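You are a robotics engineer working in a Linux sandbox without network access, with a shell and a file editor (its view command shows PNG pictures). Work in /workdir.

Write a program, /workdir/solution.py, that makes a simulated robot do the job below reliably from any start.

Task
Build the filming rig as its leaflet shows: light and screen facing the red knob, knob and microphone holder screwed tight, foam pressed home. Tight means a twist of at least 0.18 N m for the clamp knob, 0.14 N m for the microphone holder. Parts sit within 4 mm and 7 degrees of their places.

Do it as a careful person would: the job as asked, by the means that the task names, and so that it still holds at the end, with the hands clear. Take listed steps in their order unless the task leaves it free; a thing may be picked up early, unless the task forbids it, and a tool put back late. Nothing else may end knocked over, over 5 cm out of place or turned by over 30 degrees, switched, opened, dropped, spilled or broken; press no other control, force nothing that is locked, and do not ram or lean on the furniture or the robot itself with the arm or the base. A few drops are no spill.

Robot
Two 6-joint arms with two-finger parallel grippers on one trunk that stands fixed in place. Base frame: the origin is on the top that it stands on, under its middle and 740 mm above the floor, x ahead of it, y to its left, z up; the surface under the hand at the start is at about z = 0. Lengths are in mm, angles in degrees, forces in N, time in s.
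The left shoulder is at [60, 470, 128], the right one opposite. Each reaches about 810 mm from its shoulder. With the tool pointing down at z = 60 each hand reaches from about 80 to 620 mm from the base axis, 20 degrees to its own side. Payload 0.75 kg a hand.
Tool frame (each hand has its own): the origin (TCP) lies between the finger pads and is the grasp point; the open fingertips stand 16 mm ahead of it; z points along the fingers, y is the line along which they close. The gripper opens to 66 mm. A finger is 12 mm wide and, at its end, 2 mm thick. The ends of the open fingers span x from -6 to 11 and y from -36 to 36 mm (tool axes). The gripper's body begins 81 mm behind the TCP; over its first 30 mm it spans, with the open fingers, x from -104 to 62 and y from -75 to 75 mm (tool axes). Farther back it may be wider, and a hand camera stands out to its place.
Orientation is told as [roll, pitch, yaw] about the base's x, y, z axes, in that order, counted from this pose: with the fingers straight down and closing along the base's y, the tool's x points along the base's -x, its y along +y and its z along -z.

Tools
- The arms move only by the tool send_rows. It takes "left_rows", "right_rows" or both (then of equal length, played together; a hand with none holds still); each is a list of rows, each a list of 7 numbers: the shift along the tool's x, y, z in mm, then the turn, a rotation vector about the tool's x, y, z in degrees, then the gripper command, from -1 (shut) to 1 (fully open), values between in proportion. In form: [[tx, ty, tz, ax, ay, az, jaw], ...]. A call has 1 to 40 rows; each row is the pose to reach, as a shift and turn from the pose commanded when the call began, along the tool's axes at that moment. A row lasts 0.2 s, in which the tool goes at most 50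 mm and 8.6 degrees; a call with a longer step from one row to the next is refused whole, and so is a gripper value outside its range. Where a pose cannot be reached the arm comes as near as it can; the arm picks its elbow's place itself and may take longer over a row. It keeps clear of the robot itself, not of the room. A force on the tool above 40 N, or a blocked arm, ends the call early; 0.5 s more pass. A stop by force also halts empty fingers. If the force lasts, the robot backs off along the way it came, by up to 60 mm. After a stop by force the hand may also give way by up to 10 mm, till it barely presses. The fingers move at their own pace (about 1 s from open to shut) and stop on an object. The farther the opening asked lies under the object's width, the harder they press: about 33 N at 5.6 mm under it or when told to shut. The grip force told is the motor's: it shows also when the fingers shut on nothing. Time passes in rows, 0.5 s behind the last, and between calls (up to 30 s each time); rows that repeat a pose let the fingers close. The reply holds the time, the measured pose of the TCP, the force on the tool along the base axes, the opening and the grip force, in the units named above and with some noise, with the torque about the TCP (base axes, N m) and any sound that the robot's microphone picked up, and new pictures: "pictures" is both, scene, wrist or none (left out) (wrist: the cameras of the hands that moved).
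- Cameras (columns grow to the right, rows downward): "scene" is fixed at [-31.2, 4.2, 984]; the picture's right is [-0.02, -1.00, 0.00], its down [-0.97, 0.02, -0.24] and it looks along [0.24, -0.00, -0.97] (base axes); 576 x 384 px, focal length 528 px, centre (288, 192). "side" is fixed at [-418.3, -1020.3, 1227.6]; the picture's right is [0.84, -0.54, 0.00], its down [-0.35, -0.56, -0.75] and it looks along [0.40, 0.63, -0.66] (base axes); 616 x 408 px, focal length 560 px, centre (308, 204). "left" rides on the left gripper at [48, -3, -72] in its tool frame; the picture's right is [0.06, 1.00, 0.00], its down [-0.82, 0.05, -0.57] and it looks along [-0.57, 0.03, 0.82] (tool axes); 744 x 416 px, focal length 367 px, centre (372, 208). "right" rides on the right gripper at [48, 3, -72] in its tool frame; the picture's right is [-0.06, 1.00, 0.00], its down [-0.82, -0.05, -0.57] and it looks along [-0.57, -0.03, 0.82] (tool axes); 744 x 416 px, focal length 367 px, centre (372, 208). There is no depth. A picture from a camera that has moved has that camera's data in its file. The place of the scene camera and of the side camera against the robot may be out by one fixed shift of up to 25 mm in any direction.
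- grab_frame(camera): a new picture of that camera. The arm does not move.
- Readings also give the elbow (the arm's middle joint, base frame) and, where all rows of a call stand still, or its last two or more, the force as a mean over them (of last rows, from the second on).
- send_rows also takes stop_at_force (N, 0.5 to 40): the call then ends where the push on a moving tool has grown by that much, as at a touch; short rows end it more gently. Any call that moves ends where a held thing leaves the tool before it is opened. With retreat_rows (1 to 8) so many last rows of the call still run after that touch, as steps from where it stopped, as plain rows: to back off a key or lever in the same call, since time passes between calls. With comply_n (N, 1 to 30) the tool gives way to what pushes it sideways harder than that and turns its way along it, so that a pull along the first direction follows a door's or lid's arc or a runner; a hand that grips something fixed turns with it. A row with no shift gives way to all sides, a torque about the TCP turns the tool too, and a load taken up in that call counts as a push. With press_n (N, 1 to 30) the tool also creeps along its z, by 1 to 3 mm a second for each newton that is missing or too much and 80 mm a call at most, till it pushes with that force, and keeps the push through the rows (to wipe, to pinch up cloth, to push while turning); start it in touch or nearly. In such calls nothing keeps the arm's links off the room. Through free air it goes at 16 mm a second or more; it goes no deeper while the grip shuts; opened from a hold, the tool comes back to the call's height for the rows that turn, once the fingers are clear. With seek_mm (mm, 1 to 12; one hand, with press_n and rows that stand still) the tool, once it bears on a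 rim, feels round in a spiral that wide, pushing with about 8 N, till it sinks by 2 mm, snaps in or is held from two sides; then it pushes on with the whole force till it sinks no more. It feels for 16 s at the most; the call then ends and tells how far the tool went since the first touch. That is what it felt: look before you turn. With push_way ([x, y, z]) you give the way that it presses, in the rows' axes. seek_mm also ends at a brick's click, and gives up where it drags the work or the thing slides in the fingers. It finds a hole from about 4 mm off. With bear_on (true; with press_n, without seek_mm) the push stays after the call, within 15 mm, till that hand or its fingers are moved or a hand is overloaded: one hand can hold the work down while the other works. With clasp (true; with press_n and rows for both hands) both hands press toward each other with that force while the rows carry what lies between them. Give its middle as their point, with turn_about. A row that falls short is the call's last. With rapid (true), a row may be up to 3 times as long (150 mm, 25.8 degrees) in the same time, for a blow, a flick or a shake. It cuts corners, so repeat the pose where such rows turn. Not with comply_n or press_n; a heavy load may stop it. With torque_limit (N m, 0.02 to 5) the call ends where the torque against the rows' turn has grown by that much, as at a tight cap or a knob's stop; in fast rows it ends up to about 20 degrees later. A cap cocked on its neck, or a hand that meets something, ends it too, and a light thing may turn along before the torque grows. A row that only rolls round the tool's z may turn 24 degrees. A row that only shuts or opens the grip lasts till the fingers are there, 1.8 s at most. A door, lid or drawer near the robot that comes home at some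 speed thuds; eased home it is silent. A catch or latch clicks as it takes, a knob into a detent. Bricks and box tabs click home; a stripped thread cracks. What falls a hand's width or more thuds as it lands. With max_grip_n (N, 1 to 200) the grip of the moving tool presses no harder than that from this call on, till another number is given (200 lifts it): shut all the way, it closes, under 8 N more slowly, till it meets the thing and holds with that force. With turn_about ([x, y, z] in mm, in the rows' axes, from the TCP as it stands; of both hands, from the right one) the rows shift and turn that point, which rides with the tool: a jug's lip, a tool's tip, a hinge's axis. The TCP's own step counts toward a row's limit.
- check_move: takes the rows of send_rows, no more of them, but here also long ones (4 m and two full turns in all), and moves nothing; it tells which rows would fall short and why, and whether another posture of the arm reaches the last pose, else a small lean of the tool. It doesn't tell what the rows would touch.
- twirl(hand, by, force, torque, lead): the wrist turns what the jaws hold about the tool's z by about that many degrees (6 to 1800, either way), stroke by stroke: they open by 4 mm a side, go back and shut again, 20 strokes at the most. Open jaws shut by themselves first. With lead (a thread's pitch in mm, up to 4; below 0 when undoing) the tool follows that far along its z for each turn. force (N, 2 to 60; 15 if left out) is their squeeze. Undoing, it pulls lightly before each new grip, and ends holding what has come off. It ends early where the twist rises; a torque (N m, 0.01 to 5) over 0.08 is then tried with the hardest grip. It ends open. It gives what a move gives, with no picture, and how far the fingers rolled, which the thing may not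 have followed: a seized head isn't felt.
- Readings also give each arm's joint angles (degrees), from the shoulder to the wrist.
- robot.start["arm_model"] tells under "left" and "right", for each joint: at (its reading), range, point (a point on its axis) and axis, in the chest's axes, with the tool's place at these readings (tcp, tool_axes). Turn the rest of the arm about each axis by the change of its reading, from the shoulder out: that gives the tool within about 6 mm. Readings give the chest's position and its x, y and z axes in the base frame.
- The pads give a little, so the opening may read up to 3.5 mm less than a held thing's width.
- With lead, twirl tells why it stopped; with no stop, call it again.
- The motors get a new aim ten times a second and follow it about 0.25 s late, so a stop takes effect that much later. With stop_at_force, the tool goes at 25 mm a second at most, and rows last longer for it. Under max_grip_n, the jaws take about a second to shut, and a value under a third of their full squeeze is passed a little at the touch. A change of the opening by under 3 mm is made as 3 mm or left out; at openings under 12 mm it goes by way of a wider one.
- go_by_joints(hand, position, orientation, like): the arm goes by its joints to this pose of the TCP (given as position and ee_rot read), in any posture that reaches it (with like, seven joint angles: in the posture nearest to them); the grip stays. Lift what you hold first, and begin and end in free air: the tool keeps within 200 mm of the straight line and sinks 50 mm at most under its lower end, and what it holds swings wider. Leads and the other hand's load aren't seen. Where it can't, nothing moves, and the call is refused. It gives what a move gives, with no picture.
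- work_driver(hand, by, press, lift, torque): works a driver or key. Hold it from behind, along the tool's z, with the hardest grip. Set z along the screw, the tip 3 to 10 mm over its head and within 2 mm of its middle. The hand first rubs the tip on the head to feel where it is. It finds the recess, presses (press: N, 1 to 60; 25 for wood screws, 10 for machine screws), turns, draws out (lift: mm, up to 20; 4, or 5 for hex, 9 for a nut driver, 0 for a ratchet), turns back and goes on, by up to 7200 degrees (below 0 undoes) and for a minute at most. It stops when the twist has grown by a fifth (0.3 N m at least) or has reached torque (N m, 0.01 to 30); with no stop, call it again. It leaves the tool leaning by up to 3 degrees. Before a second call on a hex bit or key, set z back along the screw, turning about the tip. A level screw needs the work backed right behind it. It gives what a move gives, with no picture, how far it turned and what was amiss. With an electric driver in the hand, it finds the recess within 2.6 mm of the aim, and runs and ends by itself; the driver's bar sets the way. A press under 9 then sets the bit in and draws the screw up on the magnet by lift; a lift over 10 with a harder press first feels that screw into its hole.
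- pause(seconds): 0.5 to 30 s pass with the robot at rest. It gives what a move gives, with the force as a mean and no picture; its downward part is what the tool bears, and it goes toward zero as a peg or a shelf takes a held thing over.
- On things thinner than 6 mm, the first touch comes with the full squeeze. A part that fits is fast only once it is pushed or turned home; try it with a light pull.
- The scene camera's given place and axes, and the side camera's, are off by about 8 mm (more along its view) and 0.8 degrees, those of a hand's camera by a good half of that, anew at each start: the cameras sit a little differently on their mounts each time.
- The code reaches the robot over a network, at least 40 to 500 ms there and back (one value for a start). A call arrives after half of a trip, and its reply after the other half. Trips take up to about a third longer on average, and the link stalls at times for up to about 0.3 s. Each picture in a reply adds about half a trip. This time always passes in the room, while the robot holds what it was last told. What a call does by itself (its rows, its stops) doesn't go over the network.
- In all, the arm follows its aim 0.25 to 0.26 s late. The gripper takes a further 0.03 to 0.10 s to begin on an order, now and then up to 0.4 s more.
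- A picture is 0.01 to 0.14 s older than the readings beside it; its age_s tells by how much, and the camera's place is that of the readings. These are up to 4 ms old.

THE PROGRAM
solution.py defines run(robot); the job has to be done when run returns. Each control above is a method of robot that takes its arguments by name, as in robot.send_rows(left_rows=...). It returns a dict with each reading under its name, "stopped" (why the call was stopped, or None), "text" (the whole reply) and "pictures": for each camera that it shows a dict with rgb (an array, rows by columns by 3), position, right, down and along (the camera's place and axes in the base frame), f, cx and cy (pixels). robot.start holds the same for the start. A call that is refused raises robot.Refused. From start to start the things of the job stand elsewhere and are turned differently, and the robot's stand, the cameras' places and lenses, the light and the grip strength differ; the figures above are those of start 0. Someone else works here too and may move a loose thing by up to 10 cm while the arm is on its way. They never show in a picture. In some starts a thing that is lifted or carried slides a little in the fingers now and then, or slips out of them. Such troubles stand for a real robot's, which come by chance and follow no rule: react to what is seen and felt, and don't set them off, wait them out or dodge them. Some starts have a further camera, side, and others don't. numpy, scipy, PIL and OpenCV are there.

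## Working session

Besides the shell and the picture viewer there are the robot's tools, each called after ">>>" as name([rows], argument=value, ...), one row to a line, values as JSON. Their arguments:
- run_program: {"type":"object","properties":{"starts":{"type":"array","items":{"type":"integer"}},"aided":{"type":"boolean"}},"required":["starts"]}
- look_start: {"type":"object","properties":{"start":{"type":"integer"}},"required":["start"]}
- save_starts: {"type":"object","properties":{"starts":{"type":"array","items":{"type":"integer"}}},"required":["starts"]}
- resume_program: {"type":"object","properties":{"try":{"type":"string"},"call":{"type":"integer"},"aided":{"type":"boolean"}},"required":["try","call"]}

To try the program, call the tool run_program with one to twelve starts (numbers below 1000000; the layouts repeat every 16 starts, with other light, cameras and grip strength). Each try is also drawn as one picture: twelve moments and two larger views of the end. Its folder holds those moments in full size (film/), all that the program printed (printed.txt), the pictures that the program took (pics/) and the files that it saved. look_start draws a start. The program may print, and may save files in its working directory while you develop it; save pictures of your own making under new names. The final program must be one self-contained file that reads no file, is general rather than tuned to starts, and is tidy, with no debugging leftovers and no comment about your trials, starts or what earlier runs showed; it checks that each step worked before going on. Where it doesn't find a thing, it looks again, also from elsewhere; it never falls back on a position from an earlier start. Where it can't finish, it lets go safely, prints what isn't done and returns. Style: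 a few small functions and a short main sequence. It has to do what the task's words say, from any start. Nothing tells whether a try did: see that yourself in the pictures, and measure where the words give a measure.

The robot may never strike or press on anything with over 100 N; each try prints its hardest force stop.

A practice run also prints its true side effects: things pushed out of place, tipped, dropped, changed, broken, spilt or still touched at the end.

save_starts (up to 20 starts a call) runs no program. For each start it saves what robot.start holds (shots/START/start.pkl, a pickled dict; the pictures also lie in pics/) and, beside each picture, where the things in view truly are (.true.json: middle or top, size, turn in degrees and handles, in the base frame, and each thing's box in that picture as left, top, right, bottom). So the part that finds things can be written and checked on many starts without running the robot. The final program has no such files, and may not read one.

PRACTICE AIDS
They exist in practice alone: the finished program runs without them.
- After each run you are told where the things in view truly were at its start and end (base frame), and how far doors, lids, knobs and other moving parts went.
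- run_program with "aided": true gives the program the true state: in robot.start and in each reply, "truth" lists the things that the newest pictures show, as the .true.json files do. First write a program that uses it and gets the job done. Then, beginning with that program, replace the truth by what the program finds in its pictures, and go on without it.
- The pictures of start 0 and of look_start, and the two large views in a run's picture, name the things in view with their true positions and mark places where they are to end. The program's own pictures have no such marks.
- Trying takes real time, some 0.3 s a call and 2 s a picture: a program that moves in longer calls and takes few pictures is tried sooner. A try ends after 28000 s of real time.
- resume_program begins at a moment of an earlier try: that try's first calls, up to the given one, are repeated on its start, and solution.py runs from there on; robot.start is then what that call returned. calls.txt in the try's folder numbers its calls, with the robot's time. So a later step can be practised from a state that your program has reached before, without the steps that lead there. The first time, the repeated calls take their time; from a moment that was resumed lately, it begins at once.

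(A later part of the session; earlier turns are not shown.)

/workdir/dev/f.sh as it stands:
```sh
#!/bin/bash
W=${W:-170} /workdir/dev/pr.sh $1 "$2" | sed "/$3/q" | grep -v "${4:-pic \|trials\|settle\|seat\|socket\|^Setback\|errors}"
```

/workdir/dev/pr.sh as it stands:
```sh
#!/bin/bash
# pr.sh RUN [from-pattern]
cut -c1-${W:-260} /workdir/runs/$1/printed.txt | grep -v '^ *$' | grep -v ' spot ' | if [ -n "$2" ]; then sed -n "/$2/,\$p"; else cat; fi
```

```bash
cd /workdir && W=200 dev/f.sh 039_start26 "INJECTED phone" "no hand can" "settle\|^Setback\|errors" | cut -c1-200; grep -h "find " runs/039_start*/printed.txt | grep -v "^\[[0-9][0-9] " | cut -d']' -f2- | awk '{print $2,$3}' | sort | awk '{a[$1]=a[$1]" "$2} END{for(k in a) print k,a[k]}'
```

```text
[586 1555s] SETBACK INJECTED phone gap 0.0
  pic 157 left base 0.94/85 boar 0.81/457
  pic 158 left base 0.95/56 boar 0.82/335
  pic 159 left base 0.99/88 crad 0.91/89 knob 0.96/27 post 1.00/24 ring 0.97/181 boar 0.90/325 micr 0.98/33
  pic 160 right base 0.99/53 boar 0.82/672 micr 0.95/101
  pic 161 right boar 0.83/568 micr 0.94/76
  pic 162 right base 1.00/36 boar 0.83/667
[609 1623s]     seat phone [ 262.59 -112.93   21.3 ] [ 31.35 -18.54   0.  ] 0.23
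[609 1623s]     seat phone [313.77 162.53  12.  ] [-5.51 10.63  0.  ] 0.71
[609 1623s] find phone 0.71 [308.27 173.16  12.  ] [  0.     0.   -61.48]
  pic 157 left phon 0.06/54
  pic 158 left phon 0.30/54!23
  pic 159 left phon 0.43/48
  pic 160 right phon 0.09/26
  pic 161 right phon 0.25/27
  pic 162 right phon 0.14/26
  pic 163 scene phon 1.00/32
  pic 164 side phon 1.00/25
[609 1623s] plan phone 86 21 [7.6 9.7 inf] 7.58
[609 1623s] leg left [-64.35   0.    61.53 173.87   0.    46.59] [ 262.65 -114.25   21.3 ]
  pic 165 left boar 0.78/298 phon 1.00/73
  pic 166 left boar 0.76/325 phon 1.00/84
[615 1644s] at grasp [-0.5   0.32 -0.11 -0.02  0.27 -0.03] [ 1.4 -0.1  5.2]
[616 1646s] gripped phone 8.4 9 33.5
  pic 167 left boar 0.82/336 phon 1.00/83
[618 1648s] lifted [ 1.08  0.07 -0.65  0.28 -0.81  0.15] 8.4
[620 1666s] vantage right 69 0.78 [ 219.82 -221.71  149.52]
  pic 168 right base 0.99/154 crad 0.89/245 knob 0.96/70 hold 0.78/143 ring 0.97/521 micr 0.93/18 phon 0.93/161
  pic 169 right base 0.99/153 crad 0.85/243 knob 0.94/70 hold 0.80/144 ring 0.97/520 micr 0.79/19 phon 0.99/162
  pic 170 left base 0.98/176 crad 0.85/176 knob 0.97/106 post 0.88/25 ring 0.99/32 boar 0.97/29 phon 0.97/81
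  trials 0.88/0.98 0.97/0.99
[624 1670s] hover [-0.68  1.06 41.6   1.36  0.14  0.27] in hand [  26.08   -1.54   85.33 -172.42   -0.45  -46.83]
  pic 171 right base 0.99/76 crad 0.88/196 knob 0.96/71 hold 0.83/144 ring 0.92/555 micr 0.87/29 phon 1.00/165
  pic 172 left base 0.97/197 crad 0.90/250 knob 0.97/104 post 1.00/22 ring 0.96/23 boar 0.75/27 phon 0.88/81
  trials 1.00/0.71 0.96/0.88 1.00/0.88 0.96/0.87 1.00/0.87 0.94/0.86 1.00/0.87 0.97/0.89
[628 1678s] hover [-0.31  0.83 31.62  1.14  0.13 -0.28] in hand [  25.99   -2.77   85.24 -171.36   -0.89  -46.75]
  pic 173 right base 0.98/81 crad 0.89/244 knob 0.98/71 hold 0.80/145 ring 0.93/544 micr 0.85/25 phon 1.00/165
  pic 174 left base 0.98/187 crad 0.88/246 knob 0.97/107 post 0.79/22 ring 0.99/20 boar 0.82/17 phon 0.90/81
  trials 0.98/0.69 0.89/0.98 0.98/0.90 0.89/0.98 0.98/0.91 0.97/0.62 0.98/0.88 1.00/0.95
[633 1688s] hover [-0.18  1.16 34.62  1.06  0.14  0.19] in hand [  25.75   -3.96   85.5  -170.32   -1.37  -46.63]
  pic 175 right base 0.98/77 crad 0.84/217 knob 0.98/70 hold 0.82/144 ring 0.93/550 micr 0.88/28 phon 0.98/165
  pic 176 left base 0.98/185 crad 0.88/245 knob 0.99/106 post 0.82/20 ring 0.99/20 phon 0.89/82
  trials 0.98/0.92 0.91/0.97 0.99/0.89 0.93/0.95 0.99/0.90 0.92/0.95 0.99/0.89 0.91/0.66
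[638 1697s] hover [-0.11  0.85 32.41  0.54  0.19  0.22] in hand [  25.73   -4.58   85.38 -169.81   -1.56  -46.53]
[649 1715s]   sink 31.21 27.5 18.97 [2. 2. 2. 2. 2. 2. 2. 2. 3. 4. 5. 8.] 
  pic 177 right base 0.97/69 crad 0.89/136 knob 0.98/71 hold 0.78/144 ring 0.95/579 boar 0.85/105 micr 0.93/37 phon 0.99/170
  pic 178 left base 0.99/194 crad 0.82/247 knob 0.99/100 boar 0.98/28 phon 0.99/81
  trials 0.83/0.84 0.85/0.86 0.85/0.86 0.85/0.86 0.98/0.78 0.92/0.92 0.98/0.91 0.89/0.95
[652 1716s] lowered [ 1.89 -5.37 15.4  -3.16 -0.64 -0.62] in hand [  26.07   -0.29   84.79 -173.33   -0.18  -47.5 ]
[656 1724s]   sink 14.2 10.0 0.22 [ 4.  4.  6.  7. 12.] 
  pic 179 right base 0.99/65 crad 0.98/56 knob 0.98/70 hold 0.84/143 ring 0.92/602 boar 0.70/172 micr 0.93/37 phon 0.97/173
  pic 180 left base 0.98/147 crad 0.88/219 knob 0.97/73 boar 1.00/22 phon 1.00/81
  trials 0.91/1.00 1.00/0.81 0.96/1.00
[660 1743s] lowered [  2.34 -12.82  19.45  -3.45  -9.63   0.38] in hand [ 36.27   0.51  80.79 176.5    0.53  34.73]
[662 1748s] vantage right 69 0.87 [ 237.43 -173.14  198.11]
  pic 181 right base 0.95/124 crad 1.00/58 knob 1.00/54 hold 0.86/140 post 0.81/24 ring 0.91/444 boar 0.91/207 micr 0.96/68 phon 0.97/166
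[676 1768s]   sink 21.95 30.0 17.77 [ 1.  2.  3.  2.  2.  3.  2.  3.  4. 10. 12. 11. 13.] 
  pic 182 right base 0.99/189 crad 1.00/36 knob 1.00/54 hold 0.80/139 post 0.88/31 ring 0.90/445 boar 0.92/210 micr 0.92/68 phon 0.98/155
  pic 183 left base 1.00/88 crad 0.86/183 phon 1.00/81
[679 1770s] lowered [ -7.61 -16.09   3.52  -2.31  -7.26   1.63] in hand [  33.37    0.02   82.49 -175.68   -0.36  -38.4 ]
[681 1776s] plan phone 26 24 [ 6.4 13.9  inf] 6.4
[681 1776s] leg right [ 61.53   0.    64.35 155.88   0.   -90.  ] [ 262.79 -113.05   21.3 ]
  pic 184 right base 0.95/155 crad 0.88/142 knob 0.98/71 post 0.99/81 ring 0.99/72 boar 0.86/260 phon 0.35/67
  trials 0.33 0.31 0.30 0.33
[685 1792s] SETBACK the phone isn't where it was
  pic 185 left base 0.97/156 crad 0.90/44 knob 0.64/24 hold 0.99/69 post 0.92/21 ring 0.87/359 boar 1.00/88 foam 1.00/49
  pic 186 left base 0.97/202 crad 0.87/160 knob 1.00/54 hold 0.82/68 post 0.99/26 ring 0.87/353 boar 0.97/257 foam 1.00/32
  pic 187 left base 0.87/191 crad 0.83/115 hold 0.94/29 ring 0.85/283 boar 0.97/138
  pic 188 right base 0.96/276 crad 0.65/272 knob 0.99/69 hold 0.82/89 post 0.88/27 ring 0.70/232 boar 0.92/15
  pic 189 right base 0.97/186 crad 0.75/211 knob 0.72/46 hold 0.88/70 ring 0.92/110 boar 0.92/89 foam 1.00/31
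  pic 190 right base 0.94/192 crad 0.62/226 knob 0.98/59 post 0.93/27 ring 0.94/441 foam 1.00/25
[709 1857s]     seat phone [ 262.22 -112.86   21.3 ] [-15.59 -10.63   0.  ] 0.56
[709 1857s]     seat phone [313.56 162.36  12.  ] [-30.75  23.12   0.  ] 0.2
[709 1857s] find phone 0.46 [-118.02   77.76    4.5 ] [68.01 71.22 71.22]
  pic 191 scene phon 0.72/14
  pic 192 side phon 0.63/38
[709 1857s] plan phone 0 24 [inf inf inf] inf
cradle  0.62
phone  0.46 0.71 0.73 0.75 0.79
ring  0.71 0.71 0.72 0.79
microphone  0.7 0.7 0.7 0.75 0.75
knob  0.61 0.69 0.7 0.73 0.74
holder  0.49 0.54 0.56 0.61
foam  0.81 0.83 0.85 0.88
post  0.56 0.56 0.61 0.62
```

```bash
cd /workdir; wc -l src/*; cat dev/final.sh; cat dev/mk.sh; cat dev/sub.py; cat dev/sum.sh
```

```text
  291 src/a_geometry.py
  124 src/b_models.py
  128 src/c_arm.py
  449 src/d_belief.py
  136 src/e_find.py
   86 src/f_plan.py
  194 src/g_grasp.py
  145 src/h_look.py
  133 src/i_handle.py
  221 src/j_rig.py
   96 src/k_job.py
 2003 total
#!/bin/bash
cd /workdir && cat src/[a-z]_*.py | grep -v '# DEV$' > solution.py && python -m py_compile solution.py && (python -m pyflakes solution.py 2>/dev/null; grep -nE '\b(log|note|noted|told)\(' solution.py | grep -v 'np\.log\|# Colours'; wc -l solution.py; awk 'length>125' solution.py | wc -l)
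#!/bin/bash
cd /workdir && cat src/[a-z]_*.py dev/debug.py dev/$1.py > solution.py && python -m py_compile solution.py && echo built
def sub(f,*pairs):
    import glob
    f=glob.glob('/workdir/src/'+f+'_*.py')[0] if len(f)==1 else '/workdir/'+f
    s=open(f).read()
    for a,b in zip(pairs[::2],pairs[1::2]):
        assert s.count(a)==1,(s.count(a),a)
        s=s.replace(a,b)
    open(f,'w').write(s)
def redo(f,head,new):
    """replace the def/class starting with head up to the next one of the same indent"""
    import glob,re
    f=glob.glob('/workdir/src/'+f+'_*.py')[0] if len(f)==1 else '/workdir/'+f
    L=open(f).read().split('\n');I=[i for i,l in enumerate(L) if l.lstrip().startswith(head)];assert len(I)==1,(head,I)
    i=I[0];ind=len(L[i])-len(L[i].lstrip());j=i+1
    while j<len(L) and (not L[j].strip() or len(L[j])-len(L[j].lstrip())>ind or L[j].strip() in('}',']',')')): j+=1
    while not L[j-1].strip(): j-=1
    L[i:j]=new.strip('\n').split('\n') if new else []
    open(f,'w').write('\n'.join(L))
#!/bin/bash
# sum.sh RUNPREFIX : setbacks and verdicts
for d in $(ls -d /workdir/runs/$1_start* | sort -V); do echo "== $(basename $d) $(grep -c 'RESULT.*True' $d/printed.txt)/8"; grep -E "SETBACK|RESULT.*False|VERDICT|Error|Exception|HEARD|STOP" $d/printed.txt | grep -v "torque\|heard: snap" | cut -c1-${W:-230} | head -${N:-9}; done
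```

```bash
cd /workdir; cat src/j_rig.py src/k_job.py
```

```text
# ---------------------------------------------------------------- fitting parts to the rig

REGRIP_GAP, STROKE_TORQUE = 58, 0.13


def root_of(scene, seat):
    return scene.board if seat.host == "board" else scene.base


def place_of(scene, seat):
    """The pose in which a part is to sit, given how the part that takes it stands."""
    place = root_of(scene, seat).pose() @ seat.pose
    if seat.host not in SEATS:
        return place
    leaning = scene.things[seat.host].pose() @ inv(SEATS[seat.host].pose) @ seat.pose
    return shift(*apply(leaning - place, seat.entry * Z)[:2], 0) @ place


def misfit(thing, place):
    """How far a thing is beside a pose and above it, and by what angle it is off."""
    off = untwist(inv(place) @ thing.pose())
    return norm(off[:2]), off[2], norm(off[3:]) if thing.name not in ROUND_PARTS else angle_between(thing.pose()[:3, 2], Z)


def need(root, shares):
    """Makes sure that base or board, or something on it, was just seen."""
    if max(shares.get(part, 0) for part in root.family()) < MATCH:
        raise Lost(root)


def line_up(scene, hand, thing, seat, cameras):
    """Brings the load straight over its seat, just clear of what takes it."""
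    for k in range(6):
        need(root_of(scene, seat), look_at_load(scene, thing, cameras))
        place = place_of(scene, seat)
        beside, _, angle = misfit(thing, place)
        log("hover", untwist(inv(place) @ thing.pose()), "in hand", untwist(thing.local))  # DEV
        if k and beside < 0.6 + 0.15 * k and angle < 1.5:
            return
        settle(hand, shift((seat.entry + 6) * Z) @ place @ inv(thing.local), thing.local[:3, 3], -Z, 0.5)


def watches(scene, hand, thing, place):
    """Takes the other hand to one spot after another from which it sees the load go to a place."""
    stages = [(pose, hand.body(hand.joints_for(pose @ inv(thing.local) @ shift(-back * Z))))
              for pose, back in ((thing.pose(), 0), (place, 0), (place, BACK_OFF))]
    for camera in vantages(scene, scene.other(hand), thing, stages):
        with contextlib.suppress(Lost):
            yield look_at_load(scene, thing, [camera])


def insert(scene, hand, thing, seat):
    """Lowers the load into a seat, while the other hand watches."""
    place, cameras = place_of(scene, seat), [scene.other(hand).camera, hand.camera]
    travel(scene, hand, hand.joints_for(shift((seat.entry + 20) * Z) @ place @ inv(thing.local)))
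    watch = watches(scene, hand, thing, place)
    for lag, seek in (6.5, False), (9, True), (12, False), (9, True):
        if not seek:
            next(watch, None)
        if misfit(thing, place)[1] > seat.entry:
            line_up(scene, hand, thing, seat, cameras)
        if sink(hand, misfit(thing, place)[1] - seat.rest - 1.2, lag) > 0.4 * (seat.entry - seat.rest) and seek:
            push_down(hand, 5, seek_mm=3)
        scene.jolt()
        look_at_load(scene, thing, cameras)
        above = misfit(thing, place)[1]
        log("lowered", untwist(inv(place_of(scene, seat)) @ thing.pose()), "in hand", untwist(thing.local))  # DEV
        if above < 0.7 * seat.rest + 0.3 * seat.entry + 0.7:
            thing.attach(root_of(scene, seat))
            return let_go(scene, hand)
        if seek or above > seat.entry - 7:
            draw_back(hand, (seat.entry + 12 - above) * Z)
            hand.arm.reset_aim()
    raise Setback(f"the {thing.name} doesn't go in")


def leave(scene, hand, thing, pose):
    """Puts the load down on the board or the table."""
    if thing.name in STORED and ground(scene, pose[None, :3, 3]):
        insert(scene, hand, thing, STORED[thing.name]._replace(pose=inv(scene.board.pose()) @ pose))
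    else:
        set_down(scene, hand, thing, pose)


def put_aside(scene, thing):
    """Frees the hand that holds a part; it goes back on the board if it can."""
    park(scene, scene.other(thing.parent))
    for rests in [], RESTS[thing.name][:1], RESTS[thing.name]:
        stops = [stop for pose in stopovers(scene, thing, rests)
                 for stop in best_holds(scene, thing, pose, LIFT, present_hold(thing)).values()]
        if stops:
            return leave(scene, thing.parent, thing, min(stops, key=first)[1])
    raise Setback(f"there is no safe place to put the {thing.name} down")


def bring(scene, thing):
    """Carries out a plan to put a part on the rig; it stops short where the part sits wrong in the fingers."""
    legs, pose, seat = plan_legs(scene, thing), thing.pose(), SEATS[thing.name]
    likeness = inv(scene.base.pose() @ seat.pose) @ legs[-1].end
    for hand, grasp, start, end in legs:
        log("leg", hand.name, untwist(grasp.pose), end[:3, 3])  # DEV
        if thing.parent is not hand:
            grasp.cost += 1
            thing.rebase(inv(pose) @ start)
            pick(scene, hand, thing, grasp)
        if norm(untwist(thing.local @ grasp.pose)) > 12:
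            return
        pose = end
        if end is legs[-1].end:
            thing.rebase(inv(likeness))
            insert(scene, hand, thing, seat)
        elif end[2, 3] < 50:
            leave(scene, hand, thing, end)
        else:
            travel(scene, hand, hand.joints_for(end @ inv(thing.local)))
            look_at_load(scene, thing, [hand.camera])


def sights(scene, thing):
    """Yields cameras to look at a part with: first where the hands are, then from better places."""
    yield [hand.camera for hand in scene.hands]
    for hand in sorted(scene.hands, key=lambda hand: norm(hand.pose()[:3, 3] - thing.centre())):
        park(scene, scene.other(hand))
        for camera in vantages(scene, hand, thing, [(thing.pose(), scene.other(hand).body())]):
            yield [camera]


def inspect(scene, thing):
    """Measures how a part sits on the rig; tells what misfit does."""
    seen = False
    for cameras in sights(scene, thing):
        seen |= scene.measure(thing, cameras, (1.5, 1.5, 2, 1.5, 1.5, 1.5)).get(thing, 0) >= MATCH
        doubt = np.sqrt(np.diag(thing.belief.cov)[thing.terms])
        log("inspect", thing.name, untwist(inv(place_of(scene, SEATS[thing.name])) @ thing.pose()), doubt)  # DEV
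        if seen and doubt[:3].max() < 0.9:
            break
    if not seen:
        raise Lost(thing)
    return misfit(thing, place_of(scene, SEATS[thing.name]))


def widest_roll(scene, hand, thing, grasp):
    """For a hand that stands over a thing: a merit, and the widest range in which its last joint can roll."""
    room, angles = Room(scene, hand, [thing], []), np.arange(-150, 151, 10)
    postures = hand.joints_for(np.array([thing.pose() @ grasp.pose @ shift(-back * Z) for back in (0, BACK_OFF)]))
    postures[:, 5] = 0
    free = np.all([room.clearance(q + np.outer(angles, ROLL), REGRIP_GAP) > 3 for q in postures], 0)
    runs = [[angle for angle, _ in run] for fine, run in itertools.groupby(zip(angles, free), lambda a: a[1]) if fine]
    run = max(runs, key=len, default=[0])
    low, high = run[0] + 10, run[-1] - 10
    return (high - low) * np.clip(spare_range(postures).min() + 3, 0, 20), low, high


def bears(hand, torque):
    """Turns on degree by degree; tells whether what the fingers hold resists with well over the torque."""
    twists = []
    while len(twists) < 14 and sum(twist > torque + 0.12 for twist in twists) < 2:
        hand.arm.must(slide(hand, 0 * Z, 1.1, 1))
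        twists.append(-hand.arm.torque @ hand.pose()[:3, 2])
    log("  nips", np.array(twists), hand.arm.squeeze)  # DEV
    return max(twists) > torque + 0.09


def stroke(hand, angle, torque):
    """Grips and turns clockwise, if by an angle at all; tells whether the thing has come to a firm stop."""
    hand.arm.grip(0)
    slide(hand, -1.5 * Z)
    free = angle and not slide(hand, -Z * angle / 360, 7, angle, torque_limit=STROKE_TORQUE)["stopped"]
    log("stroke", hand.arm.gap, hand.arm.q[5], hand.arm.torque[2], hand.arm.force, hand.pose()[2, 3])  # DEV
    return not free and bears(hand, torque)


def screw(scene, thing):
    """Turns a part down its thread, stroke by stroke, till it is found tight in two grips running."""
    seat, grasp, tight = SEATS[thing.name], grasps_of(thing)[0], 0
    thing.put(scene.base, shift(*seat.pose[:2, 3], thing.local[2, 3]), (0.4, 0.4, 1, 1, 1, 0))
    (merit, low, high), hand = max(((widest_roll(scene, hand, thing, grasp), hand) for hand in scene.hands), key=first)
    log("screw", hand.name, merit, low, high)  # DEV
    if merit <= 0:
        raise Setback(f"no hand has room to turn the {thing.name}")
    grasp = Grasp(grasp.pose @ turn(Z * (low - hand.joints_for(thing.pose() @ grasp.pose)[5])), grasp.width, 0)
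    park(scene, scene.other(hand))
    approach(scene, hand, thing, grasp, REGRIP_GAP)
    for _ in range(int(4000 / (high - low)) + 2):
        tight = (tight + 1) * stroke(hand, 0 if tight else high - low, TIGHT[thing.name])
        if tight == 2 or hand.arm.gap < 0.7 * grasp.width:
            break
        hand.arm.grip(REGRIP_GAP)
        hand.arm.must(slide(hand, 2 * Z, 7.5, low - hand.arm.q[5]))
        scene.jolt(1)
        need(scene.base, scene.measure(thing, [hand.camera], (0, 0, 1, 0.3, 0.3, 0)))
        log("  height", misfit(thing, place_of(scene, seat))[1], untwist(scene.base.pose()))  # DEV
        settle(hand, place_of(scene, seat) @ grasp.pose @ shift(-3 * Z), 0 * Z, -Z, 0.8)
    let_go(scene, hand)
    thing.fast = tight == 2 and inspect(scene, thing)[1] < 2


def press(scene, thing):
    """Presses the foam down on the microphone with the shut fingers, harder and harder till it snaps home."""
    touches = pinches(44 * Z, Y, fan(Y, (0, 10, -10, 20, -20, 35, -35), 8), 0, 0)
    holds = best_holds(scene, thing, place_of(scene, SEATS[thing.name]), LIFT, itertools.product(scene.hands, touches))
    if not holds:
        raise Setback(f"no hand has room to press the {thing.name}")
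    (hand, touch), (_, place) = min(holds.items(), key=lambda hold: hold[1][0])
    log("press with", hand.name, untwist(touch.pose))  # DEV
    place = shift(apply(thing.pose() - place, 44 * Z)) @ place
    park(scene, scene.other(hand))
    approach(scene, hand, thing, Grasp(inv(thing.pose()) @ place @ touch.pose, 0, 0), 0)
    for force in 10, 17, 23, 29:
        reply = push_down(hand, force)
        log("press", force, untwist(inv(place @ touch.pose) @ hand.pose()), hand.arm.force, told(hand.arm.reply))  # DEV
        if "snap" in reply["text"] or reply["stopped"]:
            break
    pressed = "snap" in reply["text"] or hand.arm.force[2] > 28
    slide(hand, 35 * Z)
    hand.arm.reset_aim()
    draw_back(hand, 30 * Z)
    scene.jolt()
    thing.fast = pressed and inspect(scene, thing)[1] < 2.5


# ---------------------------------------------------------------- the job

def on_rig(scene, thing):
    """Whether a look shows the part in its place, at least loosely."""
    seat = SEATS[thing.name]
    if thing.parent in scene.hands or misfit(thing, place_of(scene, seat))[0] > 12:
        return False
    thing.attach(scene.base)
    beside, above, angle = inspect(scene, thing)
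    return beside < 3 and above < seat.rest + 3 and angle < (12 if seat.rest else 5.5)


def install(scene, thing):
    """Takes the next step toward having a part fast in its place; tells whether it is fast now."""
    for needed in scene.base, scene.board if thing.parent is scene.board else thing:
        if not needed.parent:
            find_again(scene, needed)
    if not on_rig(scene, thing):
        bring(scene, thing)
    elif thing.name in TIGHT:
        screw(scene, thing)
    elif thing.name == "foam":
        press(scene, thing)
    else:
        thing.fast = True
    return thing.fast


def recover(scene, setback, start_over):
    """Gets the hands free after a setback and looks for what is lost; to start over, it also puts their load down."""
    scene.jolt(4)
    lost = [setback.thing] if isinstance(setback, Lost) else []
    for hand in scene.hands:
        for thing in scene.loads(hand) if hand.arm.gap < 1.5 or hand.arm.squeeze < 1 else ():
            thing.put(scene.table, shift(*thing.centre()[:2], 0), np.zeros(6))
            lost = [thing]
        if not scene.loads(hand) and hand.arm.opening < hand.arm.gap + 3:
            hand.arm.grip(min(hand.arm.gap + 16, WIDEST))
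        if Room(scene, hand).clearance(hand.arm.q) < 15:
            draw_back(hand, 40 * (Z if scene.loads(hand) else -hand.pose()[:3, 2]))
        hand.arm.reset_aim()
    for thing in lost:
        if thing.parent not in scene.hands:
            find_again(scene, thing)
    for thing in scene.loads(*scene.hands) if start_over else ():
        put_aside(scene, thing)


def persist(scene, step, tries):
    """Takes a step again and again, through setbacks, till it tells of success or the tries are used up."""
    setbacks, failed = [], False
    for _ in range(tries):
        try:
            if failed:
                recover(scene, setbacks[-1], len(setbacks) % 3 == 0)
            failed = False
            if step():
                return True
        except Setback as setback:
            print(f"Setback: {setback}.")
            log("SETBACK", setback)  # DEV
            setbacks, failed = setbacks + [setback], True
    return False


def build(scene, thing):
    return thing.fast or persist(scene, lambda: install(scene, thing), 16)


def still_fast(scene, name):
    """Looks whether the later work has left in its place a part that nothing but its weight holds."""
    thing = scene.things[name]
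    with contextlib.suppress(Setback):
        thing.fast = on_rig(scene, thing)
    return thing.fast


def stand_clear(scene):
    """Puts down what the hands still hold and takes them out of the way."""
    for thing in scene.loads(*scene.hands):
        put_aside(scene, thing)
    for hand in scene.hands:
        park(scene, hand)
    return True


def run(robot):
    scene = Scene(robot)
    parts = [scene.things[name] for name in SEATS]
    persist(scene, lambda: take_stock(scene), 3)
    for _ in range(2):
        if not all(build(scene, part) for part in parts) or all(still_fast(scene, name) for name in ("ring", "phone")):
            break
    persist(scene, lambda: stand_clear(scene), 3)
    undone = [part.name for part in parts if not part.fast]
    print(f"Not done: {', '.join(undone)}." if undone else "The rig is built.")
```

```bash
cd /workdir; cat src/h_look.py src/i_handle.py
```

```text
# ---------------------------------------------------------------- looking round

ROUND = [(280, 270, -90, 0), (150, 160, -10, 0), (370, 190, -170, -10), (270, -20, 90, -28), (330, 240, -110, 22),
         (200, 380, 0, 0)]
LOOSE = ("foam", "knob", "cradle", "microphone", "holder")


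class Lost(Setback):
    """A thing isn't where it was thought to be."""

    def __init__(self, thing):
        super().__init__(f"the {thing.name} isn't where it was")
        self.thing = thing


def park(scene, hand):
    if np.abs(hand.arm.q - parking(hand)).max() > 6:
        travel(scene, hand, parking(hand))
        hand.arm.reset_aim()


def wake(scene):
    """Takes the hands out of the way and learns from the fingers how their cameras sit."""
    for hand in scene.hands:
        hand.arm.follow([hand.arm.q + [0, -12, 0, 0, 8, 0], parking(hand)])
        hand.arm.reset_aim()
        for opening in (20, WIDEST):
            hand.arm.grip(opening)
            fit(scene.take(hand.camera), hand, hand.solids, [], 0.4)


def look_from(scene, hand, q):
    """A list with the picture from a posture, empty if there is no way to it."""
    with contextlib.suppress(NoWay):
        travel(scene, hand, q)
        picture = scene.take(hand.camera)
        scene.study(picture)
        return [picture]
    return []


def look_round(scene):
    """Pictures of the whole table from both hands."""
    pictures = []
    for hand in scene.hands:
        park(scene, scene.other(hand))
        for x, y, yaw, lean in ROUND:
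            q = hand.joints_for(upright(x, y * SIDE[hand.name], 320, yaw * SIDE[hand.name], lean))
            if spare_range(q) > 0 and Room(scene, hand).clearance(q) > 25:
                pictures += look_from(scene, hand, q)
        park(scene, hand)
    return pictures


def look_about(scene, point, height):
    """Pictures of one place from above a height, from sides as different as the hands can reach."""
    pictures = []
    for hand in scene.hands:
        park(scene, scene.other(hand))
        postures = viewpoints(scene, hand, point, (height + 30, height + 110))
        eyes = (hand.pose_at(postures) @ hand.camera.local)[:, :3, 3] if len(postures) else np.zeros((0, 3))
        novelty = np.where(eyes[:, 2] > height, 1000 - norm(eyes - point, axis=1), 0)
        for _ in range(3):
            if novelty.max(initial=0) > 90:
                pictures += look_from(scene, hand, postures[novelty.argmax()])
                novelty = np.minimum(novelty, norm(eyes - eyes[novelty.argmax()], axis=1))
        park(scene, hand)
    return pictures


def find(scene, thing, pictures, rests, least=0.45, seats=()):
    """Searches the pictures for a thing and, if it shows well enough, takes it to be there."""
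    thing.parent = None
    rating, pose = search(scene, thing, pictures, rests, seats)
    log("find", thing.name, rating, pose[:3, 3], rotvec(pose))  # DEV
    if rating > least:
        thing.put(scene.table, pose, (3, 3, 0.2, 0, 0, 3), shift(apply(pose, thing.middle)))
    return rating > least


def find_again(scene, thing):
    """Looks for a thing: first round the place where it was last, then everywhere."""
    last = thing.centre() if thing.parent else MIDFIELD.mean(0)
    seats = [root.pose() @ seats[thing.name].pose @ shift(0.5 * seats[thing.name].rest * Z)
             for root, seats in ((scene.base, SEATS), (scene.board, STORED)) if thing.name in seats and root.parent]
    thing.parent = None
    pictures = look_about(scene, last * [1, 1, 0], 380 if thing.radius > 90 else 270)
    pictures += [scene.take(camera) for camera in scene.cameras]
    if not find(scene, thing, pictures, RESTS[thing.name], 0.45, seats):
        pictures += look_round(scene)
        if not find(scene, thing, pictures, RESTS[thing.name], 0.38, seats):
            raise Setback(f"the {thing.name} can't be found")
    if thing.name in SEATS:
        thing.loosen((0, 0, 1.5, 3, 3, 0), shift(thing.centre()))
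    for picture in pictures:
        scene.study(picture, [thing])


def take_stock(scene):
    """Finds the things on the table: base and board roughly from afar, then all of them with the hands' cameras."""
    wake(scene)
    for name, seat in STORED.items():
        scene.things[name].put(scene.board, seat.pose, (0.5, 0.5, 0.3, 1, 1, 1))
    pictures = [scene.take(camera) for camera in scene.cameras]
    for thing in scene.base, scene.board:
        if find(scene, thing, pictures[:1], RESTS[thing.name], 0.3):
            thing.put(scene.table, thing.local, (60, 60, 0, 0, 0, 6))
    for picture in pictures:
        scene.study(picture, [thing for thing in (scene.base, scene.board) if thing.parent])
    pictures += look_round(scene)
    for name in ("base", "board", "leaflet", *LOOSE):
        if not scene.things[name].parent:
            find(scene, scene.things[name], pictures, RESTS[name][:2 if name in ("holder", "microphone") else 1])
    return True


def vagueness(scene, hand, q, thing, pose, bodies):
    """By about how many mm a hand's picture from a posture would leave the pose of a thing in doubt."""
    view = Picture(scene.robot.start["pictures"][hand.name], hand.camera, q)
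    T = inv(view.pose()) @ pose
    view.robot = [(OPEN_FINGERS, inv(hand.camera.local), 1.0, np.inf), (bodies, inv(view.pose()), 3.0, np.inf)]
    J = edge_rates(view, T, outline(view, thing.solids, T, scene.blockers(view, thing), 12))
    return np.sqrt(np.diag(np.linalg.inv(J.T @ J + 0.05 * np.eye(6))) @ [1, 1, 1, 0.5, 0.5, 0])


def vantages(scene, hand, thing, stages):
    """Takes an idle hand to one good view of a thing after another. A stage is a pose of it and what hides it then."""
    postures = viewpoints(scene, hand, apply(stages[0][0], 0.4 * thing.middle), (170, 220, 290), [b for _, b in stages])
    views = []
    for q in postures[::len(postures) // 70 + 1]:
        doubt = sum(vagueness(scene, hand, q, thing, pose, [body]) for pose, body in stages) / len(stages)
        views.append((doubt + np.abs(q - hand.arm.q).max() / 900, q))
    tried = []
    for doubt, q in sorted(views, key=first):
        eye = hand.pose_at(q)[:3, 3]
        if len(tried) < 3 and all(norm(eye - other) > 70 for other in tried):
            tried.append(eye)
            log("vantage", hand.name, len(postures), doubt, eye)  # DEV
            try:
                travel(scene, hand, q, WIDEST)
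            except NoWay:
                continue
            yield hand.camera


# ---------------------------------------------------------------- fine moves

def settle(hand, goal, point, way, within):
    """Comes at a tool pose again and again from the same side, till a point of the tool is on its line."""
    arm, q = hand.arm, hand.joints_for(goal)
    if spare_range(q) < -4:
        raise NoWay(f"the {hand.name} hand can't reach that far")
    back = hand.joints_for(shift(-10 * way) @ goal) - q
    sides = np.sign(back - [0, 0.12, 0.06, 0, 0, 0])
    back += sides * [0.8, 0.7, 0.9, 1, 1, 1]
    path = q + np.outer((0.6, 1, 1, 0.5, 0.2, 0.07, 0, 0), back) + lead(q, np.outer([1] * 3 + [-1] * 5, sides))
    trim = arm.trim * (np.abs(q - arm.settled_at)[:5].max() < 12)
    for k in range(10):
        arm.must(arm.send(path + trim))
        miss = apply(hand.pose(), point) - apply(goal, point)
        trim = trim + (1 if norm(miss) > 2.2 else 0.5) * (q - arm.q)
        if norm(np.cross(miss, way)) < within * (1 + 0.1 * k) and abs(miss @ way) < 3:
            break
        if np.abs(trim).max() > 3:
            log("held back", q, arm.q, trim, told(arm.reply), arm.force)  # DEV
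            raise Setback(f"something holds the {hand.name} hand back")
    log("  settle", k + 1, miss, trim)  # DEV
    arm.settled_at, arm.trim = q, trim


def slide(hand, move, step=4.0, roll=0.0, **options):
    """Shifts the tool straight and rolls it, in rows of so many mm or degrees, keeping the lead that its aim has."""
    arm, start = hand.arm, hand.pose()
    shares = np.r_[np.linspace(0, 1, int(max(norm(move), abs(roll)) / step) + 2)[1:], 1]
    q = hand.joints_for(np.array([shift(share * move) @ start for share in shares]))
    return arm.send(arm.aim + wrap(q - arm.q) + np.outer(shares * roll, ROLL), **options)


def push_down(hand, force, **options):
    return hand.arm.send([hand.arm.aim] * 12, press_n=force, push_way=(-hand.pose()[2, :3]).tolist(), **options)


def sink(hand, depth, lag):
    """Lowers the tool by depth, or till it bears on something and stays lag behind its aim; tells what is missing."""
    top, gone, sunk, forces = hand.pose()[2, 3], 0, 0, [hand.arm.force[2]]
    while sunk < depth and gone - sunk < lag and forces[-1] - np.median(forces) < lag + 3:
        hand.arm.must(slide(hand, -2.5 * Z, 1.3))
        gone, sunk = gone + 2.5, top - hand.pose()[2, 3]
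        forces.append(hand.arm.force[2])
    log("  sink", depth, gone, sunk, np.round(forces), told(hand.arm.reply))  # DEV
    if gone - sunk > 2:
        slide(hand, (gone - sunk - 1) * Z)
    return depth - sunk


def draw_back(hand, move, speed=12):
    postures = hand.joints_for(np.array([shift(share * move) @ hand.pose() for share in (0.3, 0.6, 1)]))
    hand.arm.follow(np.clip(hand.arm.q + wrap(postures - hand.arm.q), *JOINT_RANGE + [[-4], [4]]), speed)


# ---------------------------------------------------------------- taking and letting go

def look_at_load(scene, thing, cameras):
    """Measures anew how a thing sits in the fingers."""
    shares = scene.measure(thing, cameras, (1.7, 0.15, 1.7, 0.4, 4, 0.4), thing.parent.pose())
    if shares.get(thing, 0) < MATCH:
        raise Lost(thing)
    return shares


def approach(scene, hand, thing, grasp, opening):
    """Brings the tool to its pose on a thing, looking again on the way."""
    travel(scene, hand, hand.joints_for(thing.pose() @ grasp.pose @ shift(-BACK_OFF * Z)), opening)
    spread = np.array((3, 3, 0, 0, 0, 4)) * (thing.parent is scene.table)
    for k in range(4):
        if scene.measure(thing, [hand.camera], spread, shift(thing.centre())).get(thing, k) < (0.8 if k else 1) * MATCH:
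            raise Lost(thing)
        goal = thing.pose() @ grasp.pose
        if k and norm((inv(goal) @ hand.pose())[:2, 3]) < 1 + 0.4 * k:
            break
        settle(hand, goal @ shift(-stand_off(thing, grasp) * Z), 0 * Z, goal[:3, 2], 1.0)
    hand.arm.must(slide(hand, goal[:3, 3] - hand.pose()[:3, 3]))
    log("at grasp", untwist(inv(thing.pose() @ grasp.pose) @ hand.pose()), hand.arm.force)  # DEV


def take_hold(hand, thing, grasp):
    """Shuts the fingers on a thing, which centres it between them."""
    hand.arm.grip(grasp.width - FOAM_SQUEEZE if thing.name == "foam" else 0)
    log("gripped", thing.name, hand.arm.gap, grasp.width, hand.arm.squeeze)  # DEV
    if not 0.4 * grasp.width < hand.arm.gap < grasp.width + 9:
        hand.arm.grip(min(grasp.width + 14, WIDEST))
        draw_back(hand, -BACK_OFF * hand.pose()[:3, 2])
        raise Lost(thing)
    thing.attach(hand)
    thing.loosen((1, 5, 1, 5, 3, 5), hand.pose())
    points, closing = apply(grasp.pose, [(0, 0, 8), (30, 0, 8), (0, 0, 38)]), thing.local[1, :3]
    thing.tell(np.c_[np.tile(closing, (3, 1)), np.radians(np.cross(points, closing))],
               -apply(thing.local, points)[:, 1], (0.4, 0.7, 0.7))


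def let_go(scene, hand):
    hand.arm.grip(min(hand.arm.gap + 16, WIDEST))
    draw_back(hand, -BACK_OFF * hand.pose()[:3, 2], 16)
    scene.jolt()


def pick(scene, hand, thing, grasp):
    """Takes a thing from where it lies, or from the other hand."""
    other = scene.other(hand)
    handed = thing.parent is other
    if not handed:
        park(scene, other)
    approach(scene, hand, thing, grasp, min(grasp.width + 14, WIDEST))
    take_hold(hand, thing, grasp)
    if handed:
        let_go(scene, other)
        park(scene, other)
    else:
        draw_back(hand, LIFT * Z)
        scene.jolt()
    look_at_load(scene, thing, [hand.camera])
    log("lifted", untwist(thing.local @ grasp.pose), hand.arm.gap)  # DEV


def set_down(scene, hand, thing, pose):
    """Lowers the load onto the table, by feel."""
    travel(scene, hand, hand.joints_for(shift(LIFT * Z) @ pose @ inv(thing.local)))
    height = LIFT
    with contextlib.suppress(Lost):
        look_at_load(scene, thing, [hand.camera])
        height = 8
    settle(hand, shift(height * Z) @ pose @ inv(thing.local), 0 * Z, -Z, 3)
    sink(hand, height + 3, 6)
    thing.attach(scene.table)
    let_go(scene, hand)
    thing.put(scene.table, shift(*(thing.pose() - pose)[:2, 3], 0) @ pose, (3, 3, 0.2, 0, 0, 3))
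```

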